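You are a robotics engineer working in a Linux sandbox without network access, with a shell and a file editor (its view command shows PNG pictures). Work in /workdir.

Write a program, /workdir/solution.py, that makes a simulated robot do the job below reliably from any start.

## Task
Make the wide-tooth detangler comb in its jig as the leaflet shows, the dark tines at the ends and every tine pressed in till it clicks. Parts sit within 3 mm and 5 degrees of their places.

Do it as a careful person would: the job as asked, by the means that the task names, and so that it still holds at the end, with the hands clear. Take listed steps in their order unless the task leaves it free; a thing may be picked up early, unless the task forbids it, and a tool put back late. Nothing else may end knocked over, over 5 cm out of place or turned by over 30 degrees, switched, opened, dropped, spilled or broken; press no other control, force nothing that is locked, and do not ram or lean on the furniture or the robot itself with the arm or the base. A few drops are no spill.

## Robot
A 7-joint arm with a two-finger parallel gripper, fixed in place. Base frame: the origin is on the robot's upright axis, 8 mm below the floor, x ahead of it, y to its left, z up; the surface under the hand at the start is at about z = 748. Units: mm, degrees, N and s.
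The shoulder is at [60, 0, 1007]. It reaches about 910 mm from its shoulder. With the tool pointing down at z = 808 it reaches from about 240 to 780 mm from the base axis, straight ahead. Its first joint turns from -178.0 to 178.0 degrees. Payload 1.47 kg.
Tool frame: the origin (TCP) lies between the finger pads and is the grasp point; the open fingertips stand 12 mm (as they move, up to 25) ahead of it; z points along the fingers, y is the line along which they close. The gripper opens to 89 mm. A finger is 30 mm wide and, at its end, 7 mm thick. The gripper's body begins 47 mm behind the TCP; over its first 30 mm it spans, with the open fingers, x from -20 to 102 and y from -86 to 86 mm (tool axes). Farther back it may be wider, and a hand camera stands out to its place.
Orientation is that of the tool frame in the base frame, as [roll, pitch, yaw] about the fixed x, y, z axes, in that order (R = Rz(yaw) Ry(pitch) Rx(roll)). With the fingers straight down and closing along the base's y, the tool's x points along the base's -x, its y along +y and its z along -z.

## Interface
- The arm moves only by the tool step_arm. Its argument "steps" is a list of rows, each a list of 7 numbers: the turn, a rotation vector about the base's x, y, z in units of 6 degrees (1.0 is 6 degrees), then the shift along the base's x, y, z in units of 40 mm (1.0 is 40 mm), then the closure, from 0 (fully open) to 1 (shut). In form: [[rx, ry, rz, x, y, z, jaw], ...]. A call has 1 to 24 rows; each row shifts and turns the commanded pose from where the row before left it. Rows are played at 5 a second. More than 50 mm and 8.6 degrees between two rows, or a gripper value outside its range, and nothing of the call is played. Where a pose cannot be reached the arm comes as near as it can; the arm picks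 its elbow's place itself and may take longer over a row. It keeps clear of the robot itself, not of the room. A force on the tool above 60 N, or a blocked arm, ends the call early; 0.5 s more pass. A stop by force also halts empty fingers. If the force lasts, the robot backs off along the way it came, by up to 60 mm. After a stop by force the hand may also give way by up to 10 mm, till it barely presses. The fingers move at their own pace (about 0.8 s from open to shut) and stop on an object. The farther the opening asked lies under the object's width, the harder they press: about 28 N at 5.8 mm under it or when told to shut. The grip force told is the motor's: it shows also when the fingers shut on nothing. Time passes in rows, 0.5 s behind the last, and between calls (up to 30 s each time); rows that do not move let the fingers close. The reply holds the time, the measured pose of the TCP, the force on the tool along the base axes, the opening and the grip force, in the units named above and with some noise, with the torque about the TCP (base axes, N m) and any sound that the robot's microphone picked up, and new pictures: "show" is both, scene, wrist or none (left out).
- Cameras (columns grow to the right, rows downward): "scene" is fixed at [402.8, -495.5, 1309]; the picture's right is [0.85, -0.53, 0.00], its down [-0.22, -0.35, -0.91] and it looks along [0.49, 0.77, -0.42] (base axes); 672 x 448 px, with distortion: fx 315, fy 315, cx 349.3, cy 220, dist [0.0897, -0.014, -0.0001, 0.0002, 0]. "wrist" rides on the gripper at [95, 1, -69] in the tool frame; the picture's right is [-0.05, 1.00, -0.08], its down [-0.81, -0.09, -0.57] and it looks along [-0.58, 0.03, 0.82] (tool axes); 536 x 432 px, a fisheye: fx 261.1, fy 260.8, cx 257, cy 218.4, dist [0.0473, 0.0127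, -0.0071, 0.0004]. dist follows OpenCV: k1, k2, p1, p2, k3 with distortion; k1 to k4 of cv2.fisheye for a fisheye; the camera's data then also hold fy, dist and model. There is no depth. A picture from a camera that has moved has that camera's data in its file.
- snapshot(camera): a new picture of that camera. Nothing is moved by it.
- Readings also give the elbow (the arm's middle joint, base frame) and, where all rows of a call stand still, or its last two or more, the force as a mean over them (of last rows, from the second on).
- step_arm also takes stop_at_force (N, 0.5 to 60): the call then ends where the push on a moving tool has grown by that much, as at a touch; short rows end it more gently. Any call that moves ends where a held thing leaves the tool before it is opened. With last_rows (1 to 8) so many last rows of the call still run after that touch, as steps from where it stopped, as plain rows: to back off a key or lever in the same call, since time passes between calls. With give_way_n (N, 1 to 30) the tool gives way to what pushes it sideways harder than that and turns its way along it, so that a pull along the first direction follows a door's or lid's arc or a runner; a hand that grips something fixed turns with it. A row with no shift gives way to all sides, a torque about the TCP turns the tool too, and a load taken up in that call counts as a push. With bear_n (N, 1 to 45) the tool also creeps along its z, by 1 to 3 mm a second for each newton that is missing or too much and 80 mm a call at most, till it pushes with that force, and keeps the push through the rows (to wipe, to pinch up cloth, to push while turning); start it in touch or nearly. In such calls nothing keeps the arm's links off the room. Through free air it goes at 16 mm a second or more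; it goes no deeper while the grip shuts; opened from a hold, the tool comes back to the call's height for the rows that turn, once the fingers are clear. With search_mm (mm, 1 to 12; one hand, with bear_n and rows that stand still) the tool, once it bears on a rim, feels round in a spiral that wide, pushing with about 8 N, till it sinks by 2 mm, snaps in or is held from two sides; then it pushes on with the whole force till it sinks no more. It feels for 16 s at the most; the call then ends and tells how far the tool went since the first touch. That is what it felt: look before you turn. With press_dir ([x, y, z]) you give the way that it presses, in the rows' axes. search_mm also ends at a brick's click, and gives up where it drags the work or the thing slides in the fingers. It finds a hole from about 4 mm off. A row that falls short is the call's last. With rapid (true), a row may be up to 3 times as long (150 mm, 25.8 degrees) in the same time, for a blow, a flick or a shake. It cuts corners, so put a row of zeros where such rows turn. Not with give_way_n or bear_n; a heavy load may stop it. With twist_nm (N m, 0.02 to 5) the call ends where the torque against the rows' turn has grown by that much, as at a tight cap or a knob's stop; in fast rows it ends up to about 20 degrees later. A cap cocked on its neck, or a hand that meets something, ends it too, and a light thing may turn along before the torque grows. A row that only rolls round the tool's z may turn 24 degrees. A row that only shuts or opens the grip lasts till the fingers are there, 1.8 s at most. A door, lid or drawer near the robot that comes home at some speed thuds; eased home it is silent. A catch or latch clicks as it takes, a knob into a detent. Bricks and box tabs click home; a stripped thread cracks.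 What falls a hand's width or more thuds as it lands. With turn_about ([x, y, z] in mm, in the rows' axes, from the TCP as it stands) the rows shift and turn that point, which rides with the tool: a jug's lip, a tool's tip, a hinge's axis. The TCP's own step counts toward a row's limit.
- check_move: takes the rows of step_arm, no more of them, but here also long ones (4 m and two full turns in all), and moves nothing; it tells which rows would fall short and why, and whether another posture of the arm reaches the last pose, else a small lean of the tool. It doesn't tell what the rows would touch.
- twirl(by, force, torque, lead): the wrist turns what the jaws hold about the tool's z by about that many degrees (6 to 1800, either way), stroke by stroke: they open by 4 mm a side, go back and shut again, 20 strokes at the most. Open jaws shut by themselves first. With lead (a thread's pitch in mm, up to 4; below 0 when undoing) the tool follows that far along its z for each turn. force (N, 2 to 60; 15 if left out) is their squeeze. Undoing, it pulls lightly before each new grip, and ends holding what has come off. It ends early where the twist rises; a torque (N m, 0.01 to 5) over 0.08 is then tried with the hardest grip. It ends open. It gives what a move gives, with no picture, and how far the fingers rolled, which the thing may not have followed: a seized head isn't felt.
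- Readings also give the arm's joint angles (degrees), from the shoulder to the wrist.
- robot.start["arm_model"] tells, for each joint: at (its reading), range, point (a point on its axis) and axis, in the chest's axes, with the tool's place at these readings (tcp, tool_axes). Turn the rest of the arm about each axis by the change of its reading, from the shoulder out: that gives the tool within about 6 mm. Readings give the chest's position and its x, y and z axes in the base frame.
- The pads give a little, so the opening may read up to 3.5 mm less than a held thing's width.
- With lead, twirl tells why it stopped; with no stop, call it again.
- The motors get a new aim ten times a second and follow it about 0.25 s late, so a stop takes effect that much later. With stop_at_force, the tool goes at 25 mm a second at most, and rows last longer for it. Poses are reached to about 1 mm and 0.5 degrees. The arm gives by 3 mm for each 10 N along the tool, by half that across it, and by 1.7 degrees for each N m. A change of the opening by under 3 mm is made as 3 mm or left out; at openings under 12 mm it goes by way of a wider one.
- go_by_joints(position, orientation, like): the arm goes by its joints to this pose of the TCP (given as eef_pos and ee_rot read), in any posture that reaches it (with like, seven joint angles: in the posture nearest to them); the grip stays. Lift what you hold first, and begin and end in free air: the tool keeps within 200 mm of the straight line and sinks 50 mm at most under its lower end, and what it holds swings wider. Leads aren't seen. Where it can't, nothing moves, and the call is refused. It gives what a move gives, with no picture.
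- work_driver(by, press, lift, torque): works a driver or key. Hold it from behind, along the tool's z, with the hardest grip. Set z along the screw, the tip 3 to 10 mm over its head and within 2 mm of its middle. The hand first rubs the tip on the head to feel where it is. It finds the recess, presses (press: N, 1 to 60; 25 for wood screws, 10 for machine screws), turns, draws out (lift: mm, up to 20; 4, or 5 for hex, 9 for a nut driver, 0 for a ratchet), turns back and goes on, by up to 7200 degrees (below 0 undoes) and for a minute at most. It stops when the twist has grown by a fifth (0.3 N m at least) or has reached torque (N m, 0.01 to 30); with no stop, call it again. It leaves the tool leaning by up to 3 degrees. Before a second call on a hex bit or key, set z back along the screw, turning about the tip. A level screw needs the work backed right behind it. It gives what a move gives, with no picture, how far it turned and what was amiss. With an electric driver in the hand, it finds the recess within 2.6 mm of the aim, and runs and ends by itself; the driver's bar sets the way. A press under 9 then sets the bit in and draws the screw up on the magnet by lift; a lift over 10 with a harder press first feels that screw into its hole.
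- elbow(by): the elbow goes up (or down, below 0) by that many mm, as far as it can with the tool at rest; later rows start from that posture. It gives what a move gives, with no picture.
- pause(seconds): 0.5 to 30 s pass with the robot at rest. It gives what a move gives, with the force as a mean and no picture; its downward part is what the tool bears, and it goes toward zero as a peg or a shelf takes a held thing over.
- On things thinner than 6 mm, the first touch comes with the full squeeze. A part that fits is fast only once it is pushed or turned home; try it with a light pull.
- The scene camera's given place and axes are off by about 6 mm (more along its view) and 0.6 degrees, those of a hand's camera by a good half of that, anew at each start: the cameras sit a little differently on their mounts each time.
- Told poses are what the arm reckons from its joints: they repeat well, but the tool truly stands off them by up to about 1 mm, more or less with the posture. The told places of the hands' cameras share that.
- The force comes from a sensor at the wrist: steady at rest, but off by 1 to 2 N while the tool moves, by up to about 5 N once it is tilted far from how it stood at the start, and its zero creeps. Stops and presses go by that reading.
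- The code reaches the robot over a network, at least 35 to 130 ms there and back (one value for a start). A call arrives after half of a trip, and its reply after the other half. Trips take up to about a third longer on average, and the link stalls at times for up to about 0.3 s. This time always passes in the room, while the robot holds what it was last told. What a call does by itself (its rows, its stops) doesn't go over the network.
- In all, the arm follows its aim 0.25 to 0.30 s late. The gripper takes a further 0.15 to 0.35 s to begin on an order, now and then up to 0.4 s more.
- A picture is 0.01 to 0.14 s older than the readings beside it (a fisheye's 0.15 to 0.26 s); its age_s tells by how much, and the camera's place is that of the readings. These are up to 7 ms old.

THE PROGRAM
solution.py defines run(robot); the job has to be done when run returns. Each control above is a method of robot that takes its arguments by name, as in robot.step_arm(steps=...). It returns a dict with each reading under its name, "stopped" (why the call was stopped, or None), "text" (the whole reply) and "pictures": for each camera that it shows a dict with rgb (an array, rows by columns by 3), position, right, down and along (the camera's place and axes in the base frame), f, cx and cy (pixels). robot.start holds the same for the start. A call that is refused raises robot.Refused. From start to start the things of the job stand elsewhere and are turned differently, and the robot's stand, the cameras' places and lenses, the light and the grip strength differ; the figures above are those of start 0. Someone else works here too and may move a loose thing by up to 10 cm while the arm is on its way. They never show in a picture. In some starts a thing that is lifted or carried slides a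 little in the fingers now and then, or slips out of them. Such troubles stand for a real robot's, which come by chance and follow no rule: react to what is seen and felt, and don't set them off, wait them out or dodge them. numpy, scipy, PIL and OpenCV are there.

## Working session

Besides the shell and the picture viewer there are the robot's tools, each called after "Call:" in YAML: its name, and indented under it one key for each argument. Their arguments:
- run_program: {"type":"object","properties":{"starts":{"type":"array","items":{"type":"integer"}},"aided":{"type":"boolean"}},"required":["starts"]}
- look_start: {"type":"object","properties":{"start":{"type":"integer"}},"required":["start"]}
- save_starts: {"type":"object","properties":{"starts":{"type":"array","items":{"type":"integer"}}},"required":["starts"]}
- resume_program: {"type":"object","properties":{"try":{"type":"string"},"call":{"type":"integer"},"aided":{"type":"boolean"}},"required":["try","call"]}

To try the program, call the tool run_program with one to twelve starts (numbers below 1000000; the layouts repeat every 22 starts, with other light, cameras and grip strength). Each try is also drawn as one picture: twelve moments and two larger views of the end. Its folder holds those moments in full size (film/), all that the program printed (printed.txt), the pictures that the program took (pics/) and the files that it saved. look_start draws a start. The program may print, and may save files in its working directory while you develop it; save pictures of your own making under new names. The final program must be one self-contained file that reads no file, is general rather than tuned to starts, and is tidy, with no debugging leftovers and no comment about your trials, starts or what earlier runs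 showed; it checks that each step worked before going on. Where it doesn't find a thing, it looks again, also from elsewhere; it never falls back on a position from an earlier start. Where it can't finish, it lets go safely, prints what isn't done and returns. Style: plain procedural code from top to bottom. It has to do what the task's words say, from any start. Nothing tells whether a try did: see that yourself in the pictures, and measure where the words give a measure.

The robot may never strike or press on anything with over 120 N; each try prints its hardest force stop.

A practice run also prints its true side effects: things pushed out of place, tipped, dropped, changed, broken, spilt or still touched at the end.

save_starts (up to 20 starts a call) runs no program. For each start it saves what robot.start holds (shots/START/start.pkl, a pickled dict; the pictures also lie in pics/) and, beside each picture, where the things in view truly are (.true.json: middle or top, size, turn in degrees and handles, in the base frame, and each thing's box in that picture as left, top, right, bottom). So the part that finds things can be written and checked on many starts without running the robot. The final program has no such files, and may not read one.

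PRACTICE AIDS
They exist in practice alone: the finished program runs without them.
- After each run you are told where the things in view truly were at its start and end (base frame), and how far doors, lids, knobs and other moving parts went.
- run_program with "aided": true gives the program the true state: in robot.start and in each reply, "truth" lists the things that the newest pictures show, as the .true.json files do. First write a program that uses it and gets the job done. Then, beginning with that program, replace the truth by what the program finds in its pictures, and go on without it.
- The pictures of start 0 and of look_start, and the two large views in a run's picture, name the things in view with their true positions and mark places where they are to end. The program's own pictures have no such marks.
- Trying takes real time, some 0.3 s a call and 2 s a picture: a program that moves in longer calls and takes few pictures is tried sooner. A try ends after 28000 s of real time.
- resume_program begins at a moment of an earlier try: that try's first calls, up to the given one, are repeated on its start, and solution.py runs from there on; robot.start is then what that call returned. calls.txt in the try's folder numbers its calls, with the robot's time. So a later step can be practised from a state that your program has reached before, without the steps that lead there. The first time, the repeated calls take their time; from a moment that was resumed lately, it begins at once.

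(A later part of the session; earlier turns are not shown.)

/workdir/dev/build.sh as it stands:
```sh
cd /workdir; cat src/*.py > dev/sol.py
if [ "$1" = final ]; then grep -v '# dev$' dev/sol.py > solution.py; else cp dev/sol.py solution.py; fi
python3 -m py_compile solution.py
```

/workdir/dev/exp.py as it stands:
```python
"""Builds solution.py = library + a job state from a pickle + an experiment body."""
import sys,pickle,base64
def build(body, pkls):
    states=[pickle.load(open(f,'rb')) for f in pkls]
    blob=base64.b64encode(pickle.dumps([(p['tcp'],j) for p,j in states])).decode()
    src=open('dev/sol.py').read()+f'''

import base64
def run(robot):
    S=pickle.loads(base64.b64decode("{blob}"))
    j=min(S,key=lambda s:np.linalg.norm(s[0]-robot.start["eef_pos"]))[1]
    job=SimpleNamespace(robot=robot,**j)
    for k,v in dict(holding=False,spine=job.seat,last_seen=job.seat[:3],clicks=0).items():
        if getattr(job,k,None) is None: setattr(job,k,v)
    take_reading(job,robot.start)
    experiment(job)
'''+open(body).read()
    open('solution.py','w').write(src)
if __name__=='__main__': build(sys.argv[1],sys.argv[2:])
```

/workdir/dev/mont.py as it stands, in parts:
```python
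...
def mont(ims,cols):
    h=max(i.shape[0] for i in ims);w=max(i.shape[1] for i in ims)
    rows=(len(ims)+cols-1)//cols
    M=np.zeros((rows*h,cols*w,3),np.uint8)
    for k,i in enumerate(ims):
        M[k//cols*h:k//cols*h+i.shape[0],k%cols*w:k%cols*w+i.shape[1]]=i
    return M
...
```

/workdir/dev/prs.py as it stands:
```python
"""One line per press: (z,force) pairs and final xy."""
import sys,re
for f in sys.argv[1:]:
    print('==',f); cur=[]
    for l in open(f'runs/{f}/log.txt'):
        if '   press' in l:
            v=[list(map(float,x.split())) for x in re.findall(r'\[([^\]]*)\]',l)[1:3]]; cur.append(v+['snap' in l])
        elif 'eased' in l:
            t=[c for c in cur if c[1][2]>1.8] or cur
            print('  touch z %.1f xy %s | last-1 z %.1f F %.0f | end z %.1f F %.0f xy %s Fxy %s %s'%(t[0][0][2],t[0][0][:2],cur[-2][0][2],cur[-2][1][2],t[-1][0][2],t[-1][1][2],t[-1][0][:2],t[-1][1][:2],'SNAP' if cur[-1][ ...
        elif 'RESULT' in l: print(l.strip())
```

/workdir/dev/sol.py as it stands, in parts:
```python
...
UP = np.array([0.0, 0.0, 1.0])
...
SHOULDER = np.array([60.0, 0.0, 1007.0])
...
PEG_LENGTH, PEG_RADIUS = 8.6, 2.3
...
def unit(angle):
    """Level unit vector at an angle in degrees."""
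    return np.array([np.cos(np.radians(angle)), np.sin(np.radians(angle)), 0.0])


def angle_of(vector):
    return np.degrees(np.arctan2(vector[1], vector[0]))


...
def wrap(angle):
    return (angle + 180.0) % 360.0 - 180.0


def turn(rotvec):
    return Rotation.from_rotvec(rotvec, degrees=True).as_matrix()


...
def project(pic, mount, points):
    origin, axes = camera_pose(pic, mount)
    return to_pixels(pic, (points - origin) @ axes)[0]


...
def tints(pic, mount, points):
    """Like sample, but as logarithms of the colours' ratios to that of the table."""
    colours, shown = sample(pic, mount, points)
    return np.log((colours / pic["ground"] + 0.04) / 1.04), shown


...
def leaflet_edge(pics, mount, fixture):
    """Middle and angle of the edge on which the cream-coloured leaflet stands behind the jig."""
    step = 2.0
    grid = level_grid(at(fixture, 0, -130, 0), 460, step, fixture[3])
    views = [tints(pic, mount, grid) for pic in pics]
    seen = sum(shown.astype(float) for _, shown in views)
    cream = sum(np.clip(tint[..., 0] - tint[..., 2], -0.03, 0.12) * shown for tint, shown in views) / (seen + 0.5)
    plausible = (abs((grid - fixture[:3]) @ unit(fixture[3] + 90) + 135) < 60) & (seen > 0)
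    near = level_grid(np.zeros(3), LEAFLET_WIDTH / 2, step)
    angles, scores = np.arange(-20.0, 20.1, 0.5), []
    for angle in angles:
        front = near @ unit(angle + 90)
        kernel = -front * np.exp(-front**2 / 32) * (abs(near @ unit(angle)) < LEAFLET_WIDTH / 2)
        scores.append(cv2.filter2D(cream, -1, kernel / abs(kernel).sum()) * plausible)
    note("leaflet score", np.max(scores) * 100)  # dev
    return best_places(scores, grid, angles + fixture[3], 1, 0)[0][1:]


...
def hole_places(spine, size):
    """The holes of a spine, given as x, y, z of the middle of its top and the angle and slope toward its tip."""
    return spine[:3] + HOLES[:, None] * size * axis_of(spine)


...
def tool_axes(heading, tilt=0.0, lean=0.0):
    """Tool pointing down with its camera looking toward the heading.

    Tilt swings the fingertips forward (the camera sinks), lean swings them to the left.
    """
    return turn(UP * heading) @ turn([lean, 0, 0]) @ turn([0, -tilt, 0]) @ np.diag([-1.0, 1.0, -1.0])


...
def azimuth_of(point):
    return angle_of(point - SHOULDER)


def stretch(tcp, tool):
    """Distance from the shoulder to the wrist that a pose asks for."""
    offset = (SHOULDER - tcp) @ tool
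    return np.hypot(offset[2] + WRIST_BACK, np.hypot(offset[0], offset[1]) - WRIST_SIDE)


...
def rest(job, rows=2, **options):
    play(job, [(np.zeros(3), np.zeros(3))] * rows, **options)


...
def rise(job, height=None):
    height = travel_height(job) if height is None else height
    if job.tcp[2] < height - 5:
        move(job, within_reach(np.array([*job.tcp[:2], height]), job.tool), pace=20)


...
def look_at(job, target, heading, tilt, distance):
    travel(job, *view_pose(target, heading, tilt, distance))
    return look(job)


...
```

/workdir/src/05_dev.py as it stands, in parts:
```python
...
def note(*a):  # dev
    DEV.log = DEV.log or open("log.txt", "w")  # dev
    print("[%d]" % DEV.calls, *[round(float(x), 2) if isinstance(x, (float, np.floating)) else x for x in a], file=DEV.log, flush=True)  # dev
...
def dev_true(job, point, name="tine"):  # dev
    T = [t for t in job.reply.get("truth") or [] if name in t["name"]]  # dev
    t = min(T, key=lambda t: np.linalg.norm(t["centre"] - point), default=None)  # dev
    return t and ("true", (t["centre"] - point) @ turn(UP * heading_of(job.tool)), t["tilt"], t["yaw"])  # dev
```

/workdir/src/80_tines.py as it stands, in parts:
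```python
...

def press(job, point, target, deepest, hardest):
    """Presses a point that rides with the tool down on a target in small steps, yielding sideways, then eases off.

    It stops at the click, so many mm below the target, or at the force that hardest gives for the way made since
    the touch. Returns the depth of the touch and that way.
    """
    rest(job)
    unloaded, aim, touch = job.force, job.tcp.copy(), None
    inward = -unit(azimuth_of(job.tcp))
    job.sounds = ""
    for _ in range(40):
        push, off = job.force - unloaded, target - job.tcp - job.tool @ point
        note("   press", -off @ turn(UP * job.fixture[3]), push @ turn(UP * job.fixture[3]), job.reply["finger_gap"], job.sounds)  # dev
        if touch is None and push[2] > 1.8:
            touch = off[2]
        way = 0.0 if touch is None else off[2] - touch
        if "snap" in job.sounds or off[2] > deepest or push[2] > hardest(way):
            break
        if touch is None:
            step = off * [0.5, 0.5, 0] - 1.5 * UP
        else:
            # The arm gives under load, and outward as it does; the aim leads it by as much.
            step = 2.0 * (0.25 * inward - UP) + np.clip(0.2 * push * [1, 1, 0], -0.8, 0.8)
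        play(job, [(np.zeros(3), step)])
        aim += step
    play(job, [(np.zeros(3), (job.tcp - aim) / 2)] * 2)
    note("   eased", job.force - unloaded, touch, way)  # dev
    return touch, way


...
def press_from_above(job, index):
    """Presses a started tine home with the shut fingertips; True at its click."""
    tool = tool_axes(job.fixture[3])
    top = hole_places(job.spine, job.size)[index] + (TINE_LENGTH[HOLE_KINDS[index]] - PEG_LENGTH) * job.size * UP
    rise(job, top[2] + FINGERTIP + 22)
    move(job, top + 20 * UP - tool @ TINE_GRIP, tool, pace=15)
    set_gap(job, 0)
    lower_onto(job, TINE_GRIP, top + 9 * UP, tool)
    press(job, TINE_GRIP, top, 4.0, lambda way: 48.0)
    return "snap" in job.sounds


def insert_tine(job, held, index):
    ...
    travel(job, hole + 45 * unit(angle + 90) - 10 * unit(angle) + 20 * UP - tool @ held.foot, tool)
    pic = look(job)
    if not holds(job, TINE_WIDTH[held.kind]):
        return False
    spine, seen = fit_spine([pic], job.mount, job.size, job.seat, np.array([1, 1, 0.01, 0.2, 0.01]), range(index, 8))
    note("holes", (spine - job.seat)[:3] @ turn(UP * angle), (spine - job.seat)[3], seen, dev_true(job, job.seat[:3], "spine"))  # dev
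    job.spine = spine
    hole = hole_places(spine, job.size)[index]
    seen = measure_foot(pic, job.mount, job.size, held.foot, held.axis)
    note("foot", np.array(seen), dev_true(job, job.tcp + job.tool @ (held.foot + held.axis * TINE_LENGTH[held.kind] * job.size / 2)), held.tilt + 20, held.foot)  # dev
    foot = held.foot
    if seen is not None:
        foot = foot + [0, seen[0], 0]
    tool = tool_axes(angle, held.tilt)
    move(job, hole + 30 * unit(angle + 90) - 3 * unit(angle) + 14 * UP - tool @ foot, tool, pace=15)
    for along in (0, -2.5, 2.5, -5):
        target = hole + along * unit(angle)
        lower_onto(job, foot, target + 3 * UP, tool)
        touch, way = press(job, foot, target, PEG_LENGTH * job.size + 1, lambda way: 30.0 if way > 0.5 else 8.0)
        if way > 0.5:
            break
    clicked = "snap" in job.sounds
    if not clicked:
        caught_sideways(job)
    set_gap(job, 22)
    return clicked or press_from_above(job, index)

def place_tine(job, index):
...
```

```bash
cd /workdir && python3 - <<'E'
import re
s=open('src/80_tines.py').read()
s=s.replace("def press(job, point, target, deepest, hardest):","def press(job, point, target, deepest, hardest, yielding):")
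s=s.replace("np.clip(0.2 * push * [1, 1, 0], -0.8, 0.8)","np.clip(0.2 * push if yielding else 0.8 * off, -0.8, 0.8) * [1, 1, 0]")
s=s.replace("lambda way: 48.0)","lambda way: 40.0, False)").replace("else 8.0)","else 8.0, True)")
open('src/80_tines.py','w').write(s)
E
cat > dev/x_top.py <<'E'
def experiment(job):
    global set_gap
    old=set_gap
    def sg(job,g):
        was=job.jaw; old(job,g)
        if g==22 and was==1:
            rest(job,show="wrist"); h=hole_places(job.spine,job.size)[len(job.fitted)]
            note("released",dev_true(job,h+25*UP))
    set_gap=sg
    for index in range(8): place_tine(job,index)
    rise(job); look_at(job, job.seat[:3], job.fixture[3], 0, 300)
E
sh dev/build.sh; for s in 13 6 12; do grep -m1 TAKE runs/018_start$s/log.txt | cut -c1-12; ls runs/018_start$s/p0[3-5]*.pkl | tr '\n' ' '; done
```

```text
[50] TAKE da
runs/018_start13/p032.pkl runs/018_start13/p048.pkl runs/018_start13/p050.pkl [47] TAKE da
runs/018_start6/p035.pkl runs/018_start6/p045.pkl runs/018_start6/p047.pkl [46] TAKE da
runs/018_start12/p034.pkl runs/018_start12/p044.pkl runs/018_start12/p046.pkl 
```

```bash
cd /workdir && cat > dev/t_foot.py <<'E'
import sys,glob,re; sys.path.insert(0,'dev')
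import sol
from sol import *
from mont import mont
sol.note=lambda *a:None
def cases(pat=('runs/011_*','runs/018_*')):
    for r in sorted(sum((glob.glob(p) for p in pat),[])):
        for l in open(r+'/log.txt'):
            m=re.match(r'\[(\d+)\] foot \[([^\]]*)\] .*array\(\[([^\]]*)\]\).*\) ([\d.]+) \[([^\]]*)\]',l)
            if m:
                p,j=pickle.load(open(f'{r}/p{int(m[1]):03d}.pkl','rb'))
                t=float(m[4])-20
                yield r[5:],p,SimpleNamespace(**j),np.array(m[5].split(),float),UP@tool_axes(0,t),np.array(m[2].split(),float),np.array(m[3].split(','),float)
if __name__=='__main__':
    ims=[]
    for k,(r,p,j,foot,axis,seen,true) in enumerate(cases()):
        if abs(seen[1]-1.8)>1.5 or k%16==0:
            uv=project(p,j.mount,p['tcp']+p['tool']@foot).round().astype(int)
            c=p['rgb'][uv[1]-25:uv[1]+55,uv[0]-22:uv[0]+22]
            t=np.log(c/p['ground']+0.04); w=np.clip((t[...,0]-t[...,2])*300+60,0,255).astype(np.uint8)
            ims.append(cv2.resize(np.hstack([c,np.dstack([w]*3)]),None,fx=3,fy=3,interpolation=cv2.INTER_CUBIC)); print(r,seen,end='; ')
    cv2.imwrite('/tmp/a.png',mont(ims,5)[...,::-1])
E
python3 dev/t_foot.py
```

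```text
011_start1 [0.   2.45]; 011_start1 [-1.1 -5.2]; 011_start1 [-1.   -5.35]; 011_start1 [-1.1  -5.95]; 011_start4 [-0.15  1.55]; 011_start9 [0.2 1.1]; 011_start9 [-0.55  0.2 ]; 018_start11 [0.5  2.15]; 018_start12 [-1.2  -5.65]; 018_start12 [-0.5 -5.2]; 018_start12 [-0.9 -4.3]; 018_start13 [0.15 1.4 ]; 018_start15 [-0.2  1.4]; 018_start15 [ 0.8  -5.35]; 018_start6 [0.5  2.45]; 018_start8 [-0.45  0.8 ]; 
```

View /tmp/a.png

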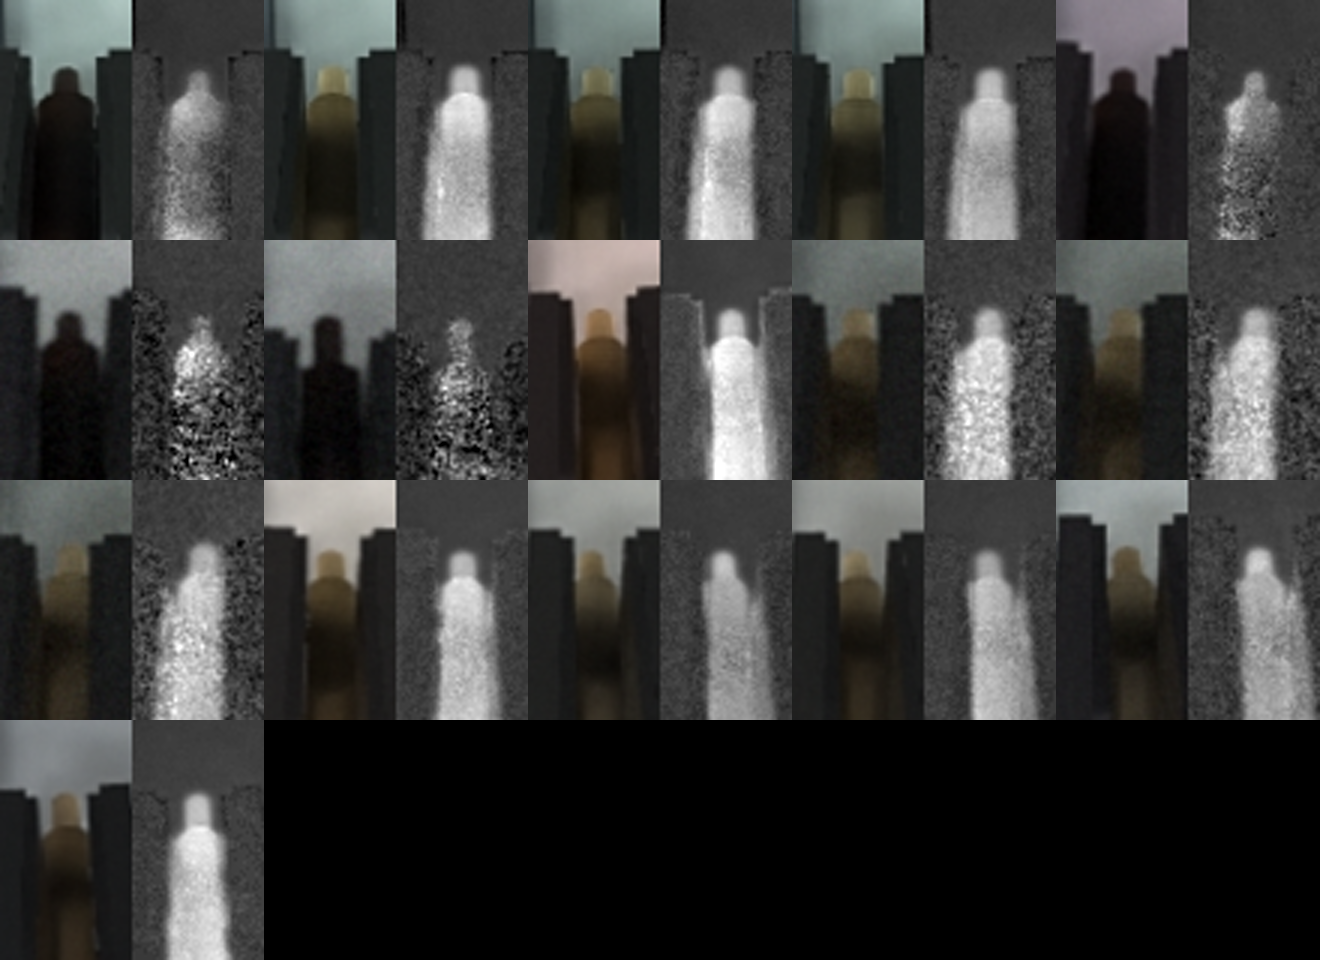

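```bash
cd /workdir && cat > src/26_held.py <<'E'
def measure_foot(pic, mount, size, held):
    """Where the held tine's foot shows against the table: mm beside and below the expected place, or None."""
    step, side = 0.15, np.array([0.0, 1.0, 0.0])
    below, beside = np.arange(-22, 22, step), np.arange(-33, 34) * step
    points = held.foot - below[:, None, None] * held.axis + beside[None, :, None] * side
    tint, _ = tints(pic, mount, pic["tcp"] + points @ pic["tool"].T)
    table_like = np.exp(tint[..., 2] - tint[..., 0] if held.kind == "light" else tint[..., 2])
    reach = round(1.5 / step)
    edge = np.r_[np.ones(reach), 0, -np.ones(reach)] / reach
    rise_at = np.convolve(table_like[:, abs(beside) < 1.3].mean(1), edge, "same")
    rise_at[:4 * reach] = rise_at[-2 * reach:] = 0
    end = rise_at.argmax()
    note("foot edge", rise_at[end])  # dev
    if rise_at[end] < 0.06:
        return None
    across = table_like[end - 3 * reach:end - reach].mean(0)
    centres = np.arange(-1.5, 1.5, 0.05)
    rim = np.linspace(0.1, 1.1, 6)
    contrast = sum(np.interp(centres[:, None] + sign * (PEG_RADIUS * size + rim), beside, across)
                   - np.interp(centres[:, None] + sign * (PEG_RADIUS * size - rim), beside, across) for sign in (-1, 1))
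    return centres[contrast.sum(1).argmax()], below[end]


E
sed -i 's/measure_foot(pic, job.mount, job.size, held.foot, held.axis)/measure_foot(pic, job.mount, job.size, held)/' src/80_tines.py; sh dev/build.sh
cat > /tmp/t.py <<'E'
import sys; sys.path.insert(0,'dev')
from t_foot import *
last=None
for r,p,j,foot,axis,seen,true in cases():
    kind='dark' if p['gap']>9.6*j.size else 'light'
    s=measure_foot(p,j.mount,j.size,SimpleNamespace(foot=foot,axis=axis,kind=kind))
    if r!=last: print('\n',r,end=': '); last=r
    print('%s%.1f/%.1f'%('D' if kind=='dark' else '',*s),end=' ')
E
python3 /tmp/t.py; python3 dev/exp.py dev/x_top.py runs/018_start13/p050.pkl runs/018_start6/p047.pkl runs/018_start12/p046.pkl
```

```text
 011_start1: D0.0/2.4 0.1/2.6 -0.3/2.6 0.1/2.7 -0.0/2.1 0.1/1.2 -0.1/1.4 D0.2/2.6 
 011_start3: D-0.2/0.9 0.1/0.6 0.0/1.5 0.0/1.5 -0.1/1.5 0.3/1.5 0.1/1.5 D-0.2/0.9 
 011_start4: D-0.1/1.5 -0.2/2.4 -0.2/2.0 -0.2/1.7 -0.2/1.2 -0.1/1.7 0.0/0.3 D-0.2/2.1 
 011_start5: D-0.4/1.5 -0.1/1.7 -0.1/1.8 -0.3/1.4 -0.1/2.0 -0.5/1.2 -0.7/0.8 D-0.2/1.5 
 011_start9: D0.2/1.1 0.3/1.2 0.7/0.8 0.6/2.0 0.5/1.1 -0.1/0.6 0.2/0.2 D-0.5/0.2 
 018_start10: D-0.2/0.9 -0.2/0.9 -0.1/2.1 -0.1/0.9 D-0.0/1.4 
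 018_start11: D0.3/2.3 0.3/1.8 0.5/2.6 0.5/1.8 0.2/1.8 0.5/1.4 0.1/2.1 D-0.5/2.4 
 018_start12: D0.2/2.6 0.2/2.4 0.0/1.8 0.1/2.1 -0.4/1.5 0.1/2.0 0.7/3.2 D0.5/1.7 
 018_start13: D0.0/1.5 0.1/1.5 0.1/2.0 0.1/1.1 0.2/1.5 0.2/1.8 -0.3/1.4 D0.4/1.5 
 018_start14: D0.3/1.8 -0.0/2.3 0.1/1.8 0.1/1.7 0.4/1.8 0.1/1.7 0.3/1.2 D0.1/1.4 
 018_start15: D-0.5/2.1 -0.2/1.7 0.0/1.4 -0.6/1.2 -0.5/0.8 -0.4/1.4 -0.5/1.7 D-0.2/2.1 
 018_start16: D0.1/1.8 -0.2/2.0 -0.1/1.7 0.4/1.2 0.0/2.6 D0.2/1.7 
 018_start6: D-0.2/2.0 0.3/2.4 0.5/2.6 -0.0/1.7 0.1/1.7 0.5/2.0 0.1/2.4 D0.5/1.5 
 018_start7: D0.4/2.6 0.3/1.5 0.4/1.7 0.3/2.0 0.7/1.2 0.3/0.9 D0.3/2.0 
 018_start8: D-0.6/0.8 0.0/0.9 -0.6/1.7 -0.4/0.9 -0.0/1.4 -0.4/1.2 -0.3/0.6 D-0.5/1.7 
```

Call:
resume_program:
  try: "018_start13"
  call: 50
  aided: true

```text
start 13: the program ran to its end; ended at 589 s after 479 calls; force stops 1, the hardest at 60 N; side effects: none; picture: runs/019_start13/film.png
truly, at the start (base frame, mm): comb spine middle [483.0, 74.0, 748.0], turned -9.0 degrees; end tine middle [753.0, 232.0, 773.0], turned -104.0 degrees; comb tine middle [634.0, 261.0, 771.0], turned -104.0 degrees; comb tine middle [674.0, 252.0, 771.0], turned -104.0 degrees; comb tine middle [540.0, -128.0, 771.0], turned -104.0 degrees; comb tine middle [713.0, 242.0, 771.0], turned -104.0 degrees; comb tine middle [619.0, -147.0, 771.0], turned -104.0 degrees; comb tine middle [580.0, -137.0, 771.0], turned -104.0 degrees; end tine middle [659.0, -156.0, 773.0], turned -104.0 degrees; jojoba roller bottle middle [455.0, -226.0, 768.0], turned -103.0 degrees; rosemary roller bottle middle [470.0, -359.0, 768.0], turned -53.0 degrees; green roller ball middle [436.0, -393.0, 753.0], turned -104.0 degrees; yellow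 roller ball middle [425.0, -437.0, 753.0], turned -104.0 degrees; lavender roller bottle middle [601.0, -215.0, 768.0], turned -76.0 degrees; rosehip roller bottle middle [634.0, -283.0, 768.0], turned -82.0 degrees
truly, at the end (base frame, mm): comb spine middle [646.0, 52.0, 755.0], turned -104.0 degrees; end tine middle [643.0, 41.0, 786.0], turned -90.0 degrees; comb tine middle [653.0, 83.0, 784.0], turned -72.0 degrees; comb tine middle [650.0, 68.0, 784.0], turned -74.0 degrees; comb tine middle [657.0, 97.0, 784.0], turned -104.0 degrees; comb tine middle [646.0, 55.0, 784.0], turned -73.0 degrees; comb tine middle [664.0, 125.0, 784.0], turned -135.0 degrees; comb tine middle [660.0, 111.0, 784.0], turned -134.0 degrees; end tine middle [667.0, 139.0, 786.0], turned -134.0 degrees; comb leaflet middle [922.0, 18.0, 865.0], turned -104.0 degrees; lavender roller bottle middle [601.0, -215.0, 768.0], turned -76.0 degrees; rosehip roller bottle middle [634.0, -283.0, 768.0], turned -82.0 degrees; jojoba roller bottle middle [455.0, -226.0, 768.0], turned -103.0 degrees
```

```bash
cd /workdir && python3 dev/prs.py 019_start13; grep -E "released|ODD" runs/019_start13/log.txt | cut -c1-160
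```

```text
== 019_start13
  touch z -0.5 xy [0.0, 0.12] | last-1 z -9.2 F 20 | end z -14.7 F 14 xy [-1.06, 1.03] Fxy [1.11, -3.26] SNAP
[40] released ('true', array([-1.46,  0.52, -2.02]), 2, -134.0)
[83] released ('true', array([-2.07,  1.27,  0.98]), 3, -135.0)
[148] released ('true', array([-0.44,  0.32,  0.99]), 1, -134.0)
[215] released ('true', array([-1.32, -0.18,  0.99]), 1, -104.0)
[281] released ('true', array([ 0.82, -0.05,  0.99]), 4, -73.0)
[350] released ('true', array([-1.24,  0.63,  0.99]), 1, -74.0)
[415] released ('true', array([0.76, 0.45, 0.99]), 3, -73.0)
[436] ODD 541.6 ['stopped in row 1: the force on the tool passed its limit at 60 N (the readings are from after the stop); the commanded pose is now the measure
[476] released ('true', array([-0.27,  0.42, -2.01]), 1, -90.0)Traceback (most recent call last):
  File "/workdir/dev/prs.py", line 10, in <module>
    print('  touch z %.1f xy %s | last-1 z %.1f F %.0f | end z %.1f F %.0f xy %s Fxy %s %s'%(t[0][0][2],t[0][0][:2],cur[-2][0][2],cur[-2][1][2],t[-1][0][2],t[-1][1][2],t[-1][0][:2],t[-1][1][:2],'SNAP' if cur[-1][2] else ''),end='\n'); cur=[]
                                                                                             ~^^^
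IndexError: list index out of range
```

```bash
cd /workdir && sed -i 's/cur\[-2\]/(cur*2)[-2]/g' dev/prs.py; python3 dev/prs.py 019_start13; grep -E "^\[(43[0-9])\]" runs/019_start13/log.txt | cut -c1-200
```

```text
== 019_start13
  touch z -0.5 xy [0.0, 0.12] | last-1 z -9.2 F 20 | end z -14.7 F 14 xy [-1.06, 1.03] Fxy [1.11, -3.26] SNAP
[430]    press [0.35 0.24 4.71] [0.48 0.04 6.87] 0.0 
[431]    press [-0.25 -0.16  4.52] [0.61 0.38 9.57] 0.0 
[432]    press [ 0.57 -0.47  4.44] [ 0.8   0.02 11.97] 0.0 
[433]    press [ 0.59 -0.41  4.26] [ 0.92  0.36 14.17] 0.0 
[434]    press [-0.21  0.02  3.57] [ 0.73  0.72 16.87] 0.0 
[435]    press [ 0.03 -0.58  3.37] [ 0.87  0.14 18.37] 0.0 
[436] ODD 541.6 ['stopped in row 1: the force on the tool passed its limit at 60 N (the readings are from after the stop); the commanded pose is now the measured one'] [-21.5, 33.4, 31.1, 98.5, -21.0,
[436]    press [-0.2   0.87  0.27] [ 0.19 -0.44  0.67] 0.9 snap
[437]    eased [-0.03  0.58  0.37] -4.48 4.21
[437] RESULT 6 True
[437] TAKE dark [752.38 233.14 741.64] cost 7.2 heading -10.0 tilt 6.0Traceback (most recent call last):
  File "/workdir/dev/prs.py", line 10, in <module>
    print('  touch z %.1f xy %s | last-1 z %.1f F %.0f | end z %.1f F %.0f xy %s Fxy %s %s'%(t[0][0][2],t[0][0][:2],(cur*2)[-2][0][2],(cur*2)[-2][1][2],t[-1][0][2],t[-1][1][2],t[-1][0][:2],t[-1][1][:2],'SNAP' if cur[-1][2] else ''),end='\n'); cur=[]
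                                                                                             ~^^^
IndexError: list index out of range
```

```bash
cd /workdir && sed -i "s/elif 'eased' in l/elif '  eased' in l/" dev/prs.py; python3 dev/prs.py 019_start13 | grep -v "z -0"
```

```text
== 019_start13
[40] RESULT 0 True
  touch z 0.1 xy [-0.02, 0.35] | last-1 z -9.0 F 19 | end z -11.3 F 19 xy [-0.48, 0.37] Fxy [0.02, -0.86] 
  touch z 5.0 xy [0.38, -0.03] | last-1 z 3.4 F 17 | end z 0.3 F 14 xy [-0.03, 0.79] Fxy [0.06, 0.27] SNAP
[105] RESULT 1 True
  touch z 0.0 xy [0.0, 0.06] | last-1 z -9.5 F 19 | end z -11.2 F 20 xy [-0.27, 0.01] Fxy [-0.39, -0.8] 
[171] RESULT 2 True
  touch z 4.8 xy [0.34, -0.11] | last-1 z 3.4 F 21 | end z -1.0 F 18 xy [0.02, 1.43] Fxy [0.28, -0.61] SNAP
[238] RESULT 3 True
  touch z 0.1 xy [0.08, -0.22] | last-1 z -8.9 F 19 | end z -10.2 F 20 xy [1.52, -0.36] Fxy [0.63, -1.43] 
  touch z 4.7 xy [0.43, -0.11] | last-1 z 2.6 F 26 | end z -1.2 F 24 xy [-2.38, 0.67] Fxy [-0.33, 0.62] SNAP
[306] RESULT 4 True
[372] RESULT 5 True
  touch z 4.5 xy [0.88, -0.96] | last-1 z 3.4 F 18 | end z 3.4 F 18 xy [0.03, -0.58] Fxy [0.87, 0.14] SNAP
[437] RESULT 6 True
[476] RESULT 7 True
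```

```bash
cd /workdir && cat > /tmp/t.py <<'E'
import sys,glob,re,time; sys.path.insert(0,'dev')
import sol
from sol import *
sc=[]
sol.note=lambda *a:sc.append(a[1])
for r in sorted(glob.glob('runs/018_*')+glob.glob('runs/011_*')):
    n=int(re.search(r'\[(\d+)\] survey',open(r+'/log.txt').read())[1])
    P=[(int(f[-7:-4]),*pickle.load(open(f,'rb'))) for f in sorted(glob.glob(r+'/p*.pkl'))]
    pics=[p for k,p,j in P if k<=n][-8:]; j=SimpleNamespace(**P[-1][2])
    t0=time.time(); e,a=leaflet_edge(pics,j.mount,j.fixture)
    T=[t for p in pics for t in p['truth'] if 'comb leaflet' in t['name']][0]
    print(r,round(sc[-1],1),((e-j.fixture[:3])@turn(UP*j.fixture[3]))[:2],(T['centre']-e)@turn(UP*a),round(wrap(T['yaw']-a+180),1),T['size'],round(time.time()-t0,1))
E
python3 /tmp/t.py
```

```text
runs/011_start1 4.0 [  56. -132.] [ -4.02 -90.23 126.84] -0.7 [405.0, 186.0, 256.0] 1.1
runs/011_start2 2.8 [ -28. -150.] [  3.18 -91.86 129.3 ] -0.4 [408.0, 187.0, 258.0] 0.8
runs/011_start3 2.4 [  94. -138.] [  9.28 -92.34 130.17] 0.1 [415.0, 190.0, 262.0] 0.8
runs/011_start4 3.5 [ -52. -160.] [-15.5  -96.35 136.77] -0.0 [433.0, 198.0, 273.0] 1.1
runs/011_start5 3.4 [-138. -132.] [  2.87 -89.04 125.96] 0.2 [399.0, 183.0, 252.0] 0.9
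runs/011_start9 3.0 [ -12. -128.] [  6.98 -99.73 139.02] 0.1 [443.0, 203.0, 280.0] 1.2
runs/018_start10 2.2 [  18. -158.] [  26.04 -100.4   140.75] -0.4 [445.0, 204.0, 281.0] 0.9
runs/018_start11 3.7 [ -22. -174.] [  1.06 -89.81 124.94] 0.2 [397.0, 182.0, 251.0] 0.9
runs/018_start12 3.3 [ -72. -154.] [ -0.82 -86.96 122.24] -0.3 [393.0, 180.0, 248.0] 1.1
runs/018_start13 2.6 [  30. -184.] [  1.26 -92.12 129.2 ] 0.0 [409.0, 187.0, 258.0] 0.9
runs/018_start14 2.3 [  54. -152.] [ 12.99 -94.28 136.05] 0.2 [429.0, 197.0, 271.0] 0.9
runs/018_start15 2.8 [  84. -122.] [ 20.1  -98.07 137.71] 0.4 [437.0, 200.0, 276.0] 1.1
runs/018_start16 3.8 [-158. -108.] [ 17.08 -87.22 123.26] -0.1 [389.0, 179.0, 246.0] 0.9
runs/018_start6 2.8 [ -42. -156.] [  26.74 -101.76  142.61] 0.0 [450.0, 206.0, 284.0] 0.9
runs/018_start7 2.9 [ 50. -76.] [ -23.94 -154.56  131.08] 9.2 [414.0, 190.0, 262.0] 1.2
runs/018_start8 3.5 [ -82. -140.] [  1.27 -89.23 127.43] 0.2 [401.0, 184.0, 253.0] 1.0
```

```bash
cd /workdir && python3 - <<'E'
s=open('src/24_parts.py').read()
s=s.replace("""    cream = sum(np.clip(tint[..., 0] - tint[..., 2], -0.03, 0.12) * shown for tint, shown in views) / (seen + 0.5)
""","""    cream = sum(np.interp(tint[..., 0] - tint[..., 2], [-0.03, 0.1, 0.16, 0.24], [-0.03, 0.1, 0.1, -0.05]) * shown
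                for tint, shown in views) / (seen + 0.5)
""").replace("+ 135) < 60)","+ 145) < 60)")
open('src/24_parts.py','w').write(s)
E
sh dev/build.sh; python3 /tmp/t.py | cut -c1-80 | sed -n '4,6p;13,16p'; python3 - <<'E'
import pickle,cv2,numpy as np,glob
import sys; sys.path.insert(0,'/workdir/dev')
from sol import *
fs=sorted(glob.glob('/workdir/runs/011_start2/p*.pkl')); print([f[-7:-4] for f in fs])
ims=[]
for f in [fs[-1],fs[-3],fs[-6],'/workdir/runs/018_start13/p103.pkl']:
    p,j=pickle.load(open(f,'rb')); ims.append(p['rgb'])
cv2.imwrite('/tmp/a.png',np.vstack([np.hstack(ims[:2]),np.hstack(ims[2:])])[...,::-1])
E
```

```text
runs/011_start4 3.5 [ -52. -160.] [-15.5  -96.35 136.77] -0.0 [433.0, 198.0, 273
runs/011_start5 3.4 [-138. -132.] [  2.87 -89.04 125.96] 0.2 [399.0, 183.0, 252.
runs/011_start9 3.0 [ -12. -128.] [  6.98 -99.73 139.02] 0.1 [443.0, 203.0, 280.
runs/018_start16 3.8 [-158. -108.] [ 17.08 -87.22 123.26] -0.1 [389.0, 179.0, 24
runs/018_start6 2.8 [ -42. -156.] [  26.74 -101.76  142.61] 0.0 [450.0, 206.0, 2
runs/018_start7 2.5 [  12. -134.] [ -6.69 -93.65 131.08] -0.3 [414.0, 190.0, 262
runs/018_start8 3.5 [ -82. -140.] [  1.27 -89.23 127.43] 0.2 [401.0, 184.0, 253.
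['005', '007', '009', '011', '013', '015', '017', '019', '021', '025', '033', '067', '069', '073', '083', '085', '087', '089', '091', '093', '095', '097', '099']
```

View /tmp/a.png

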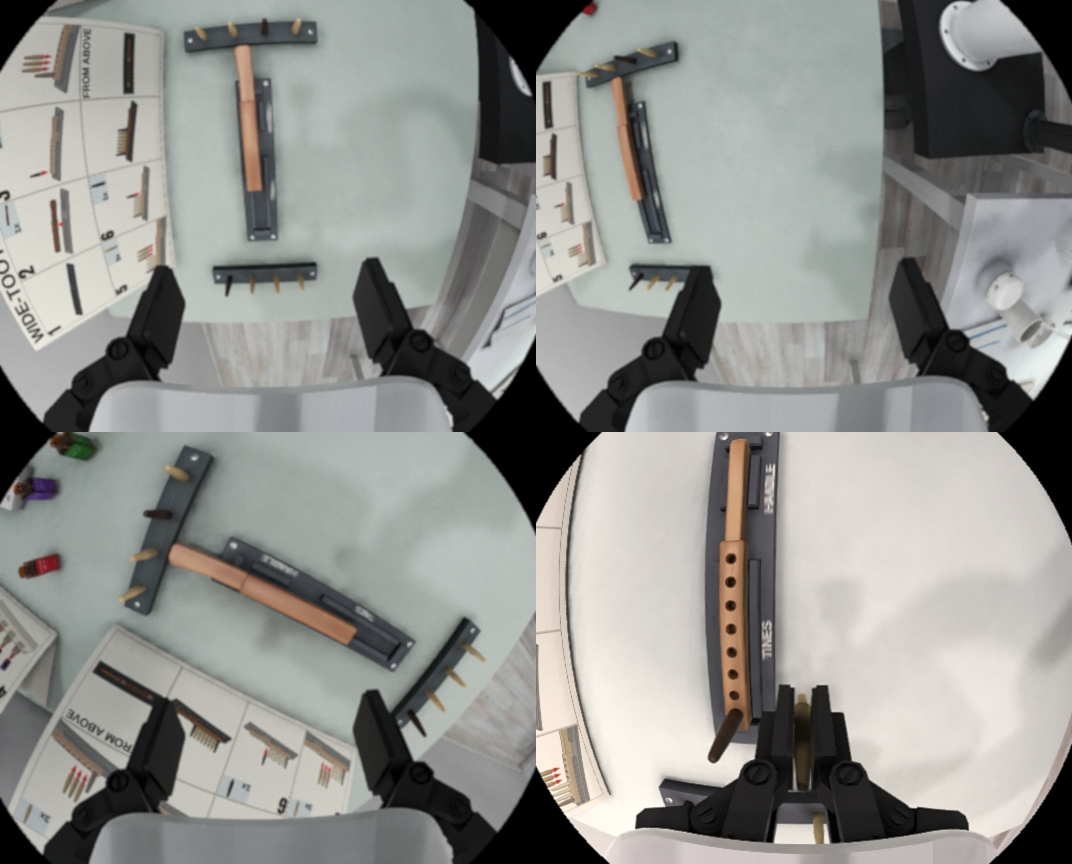

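```bash
cd /workdir && cat > /tmp/t2.py <<'E'
import sys,glob,json; sys.path.insert(0,'dev')
from sol import *
for s in range(22):
    T=[]
    for f in glob.glob(f'shots/{s}/pics/*.true.json'):
        d=json.load(open(f)); T+= d if isinstance(d,list) else d['things']
    P=np.unique(np.array([t['centre'] for t in T if 'tine' in t['name']]),axis=0)
    yaw=[t['yaw'] for t in T if 'tine' in t['name']][0]+180
    c=P.mean(0); out=[]
    for off in (-28,28):
      for al in (92,-13):
        tool=tool_axes(yaw+off,38); tcp=c+al*unit(yaw)+15*UP-tool@[3,0,44]
        o=(SHOULDER-tcp)@tool
        out.append((round(stretch(tcp,tool)),round(angle_of(o))))
    print(s,len(P),round(np.linalg.norm((c-SHOULDER)[:2])),'rel',round(wrap(yaw-azimuth_of(c))),out)
E
python3 /tmp/t2.py; python3 - <<'E'
import pickle
d=pickle.load(open('/workdir/shots/0/start.pkl','rb'))
m=d['arm_model']; print({k:v for k,v in m.items() if k!='joints'})
for j in m['joints']: print(j)
E
```

```text
0 8 583 rel 68 [(415, 49), (389, 60), (568, 100), (553, 108)]
1 8 533 rel 158 [(506, 133), (610, 135), (569, -178), (663, -173)]
2 8 620 rel 69 [(453, 50), (428, 60), (606, 100), (591, 107)]
3 8 610 rel 73 [(444, 55), (429, 65), (603, 104), (595, 111)]
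4 8 611 rel 73 [(445, 54), (428, 65), (603, 103), (594, 111)]
5 8 607 rel 69 [(440, 51), (416, 62), (593, 101), (579, 109)]
6 8 593 rel 65 [(425, 45), (391, 57), (572, 98), (551, 106)]
7 8 586 rel 71 [(420, 53), (400, 64), (575, 103), (565, 111)]
8 8 612 rel 76 [(448, 59), (439, 69), (609, 106), (607, 114)]
9 8 640 rel 68 [(472, 48), (444, 59), (624, 99), (607, 106)]
10 8 607 rel 68 [(440, 49), (413, 60), (593, 100), (577, 107)]
11 8 585 rel 69 [(418, 50), (394, 62), (572, 101), (558, 109)]
12 8 483 rel 166 [(472, 141), (576, 142), (513, -171), (611, -167)]
13 8 589 rel 71 [(422, 53), (402, 64), (578, 103), (567, 110)]
14 8 577 rel 69 [(410, 51), (387, 63), (564, 102), (552, 109)]
15 8 576 rel 69 [(409, 50), (386, 62), (563, 101), (551, 109)]
16 8 586 rel 70 [(420, 52), (397, 63), (573, 102), (561, 110)]
17 8 575 rel 67 [(407, 47), (378, 59), (558, 99), (541, 107)]
18 8 581 rel 68 [(414, 49), (387, 60), (565, 100), (550, 108)]
19 8 599 rel 65 [(431, 45), (397, 57), (578, 98), (556, 106)]
20 8 590 rel 70 [(424, 52), (401, 63), (577, 102), (565, 110)]
21 8 579 rel 71 [(413, 53), (394, 65), (569, 103), (560, 111)]
{'at': [40.92, 2.07, 1.78, 106.69, -0.07, 71.21, -137.3], 'range': [[-175.0, 175.0], [-116.0, 118.0], [-175.0, 175.0], [-3.0, 181.0], [-175.0, 175.0], [-95.0, 178.0], [-175.0, 175.0]], 'point': [[60.0, 0.0, 0.0], [60.0, 0.0, 0.0], [68.0, 6.9, 292.8], [106.6, 42.5, 290.9], [363.2, 279.4, 254.1], [363.2, 279.4, 254.1], [419.1, 331.0, 157.1]], 'axis': [[0.0, 0.0, 1.0], [-0.655, 0.7557, 0.0], [0.0273, 0.0237, 0.9993], [-0.6781, 0.735, 0.0011], [0.6956, 0.6423, -0.3217], [-0.6784, 0.7347, 0.0], [0.0003, 0.0002, -1.0]], 'slides': [False, False, False, False, False, False, False], 'tcp': [419.1, 331.0, 7.3], 'tool_axes': [[-1.0, -0.0002, -0.0003], [-0.0002, 1.0, 0.0002],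 [0.0003, 0.0002, -1.0]]}Traceback (most recent call last):
  File "<stdin>", line 4, in <module>
KeyError: 'joints'
```

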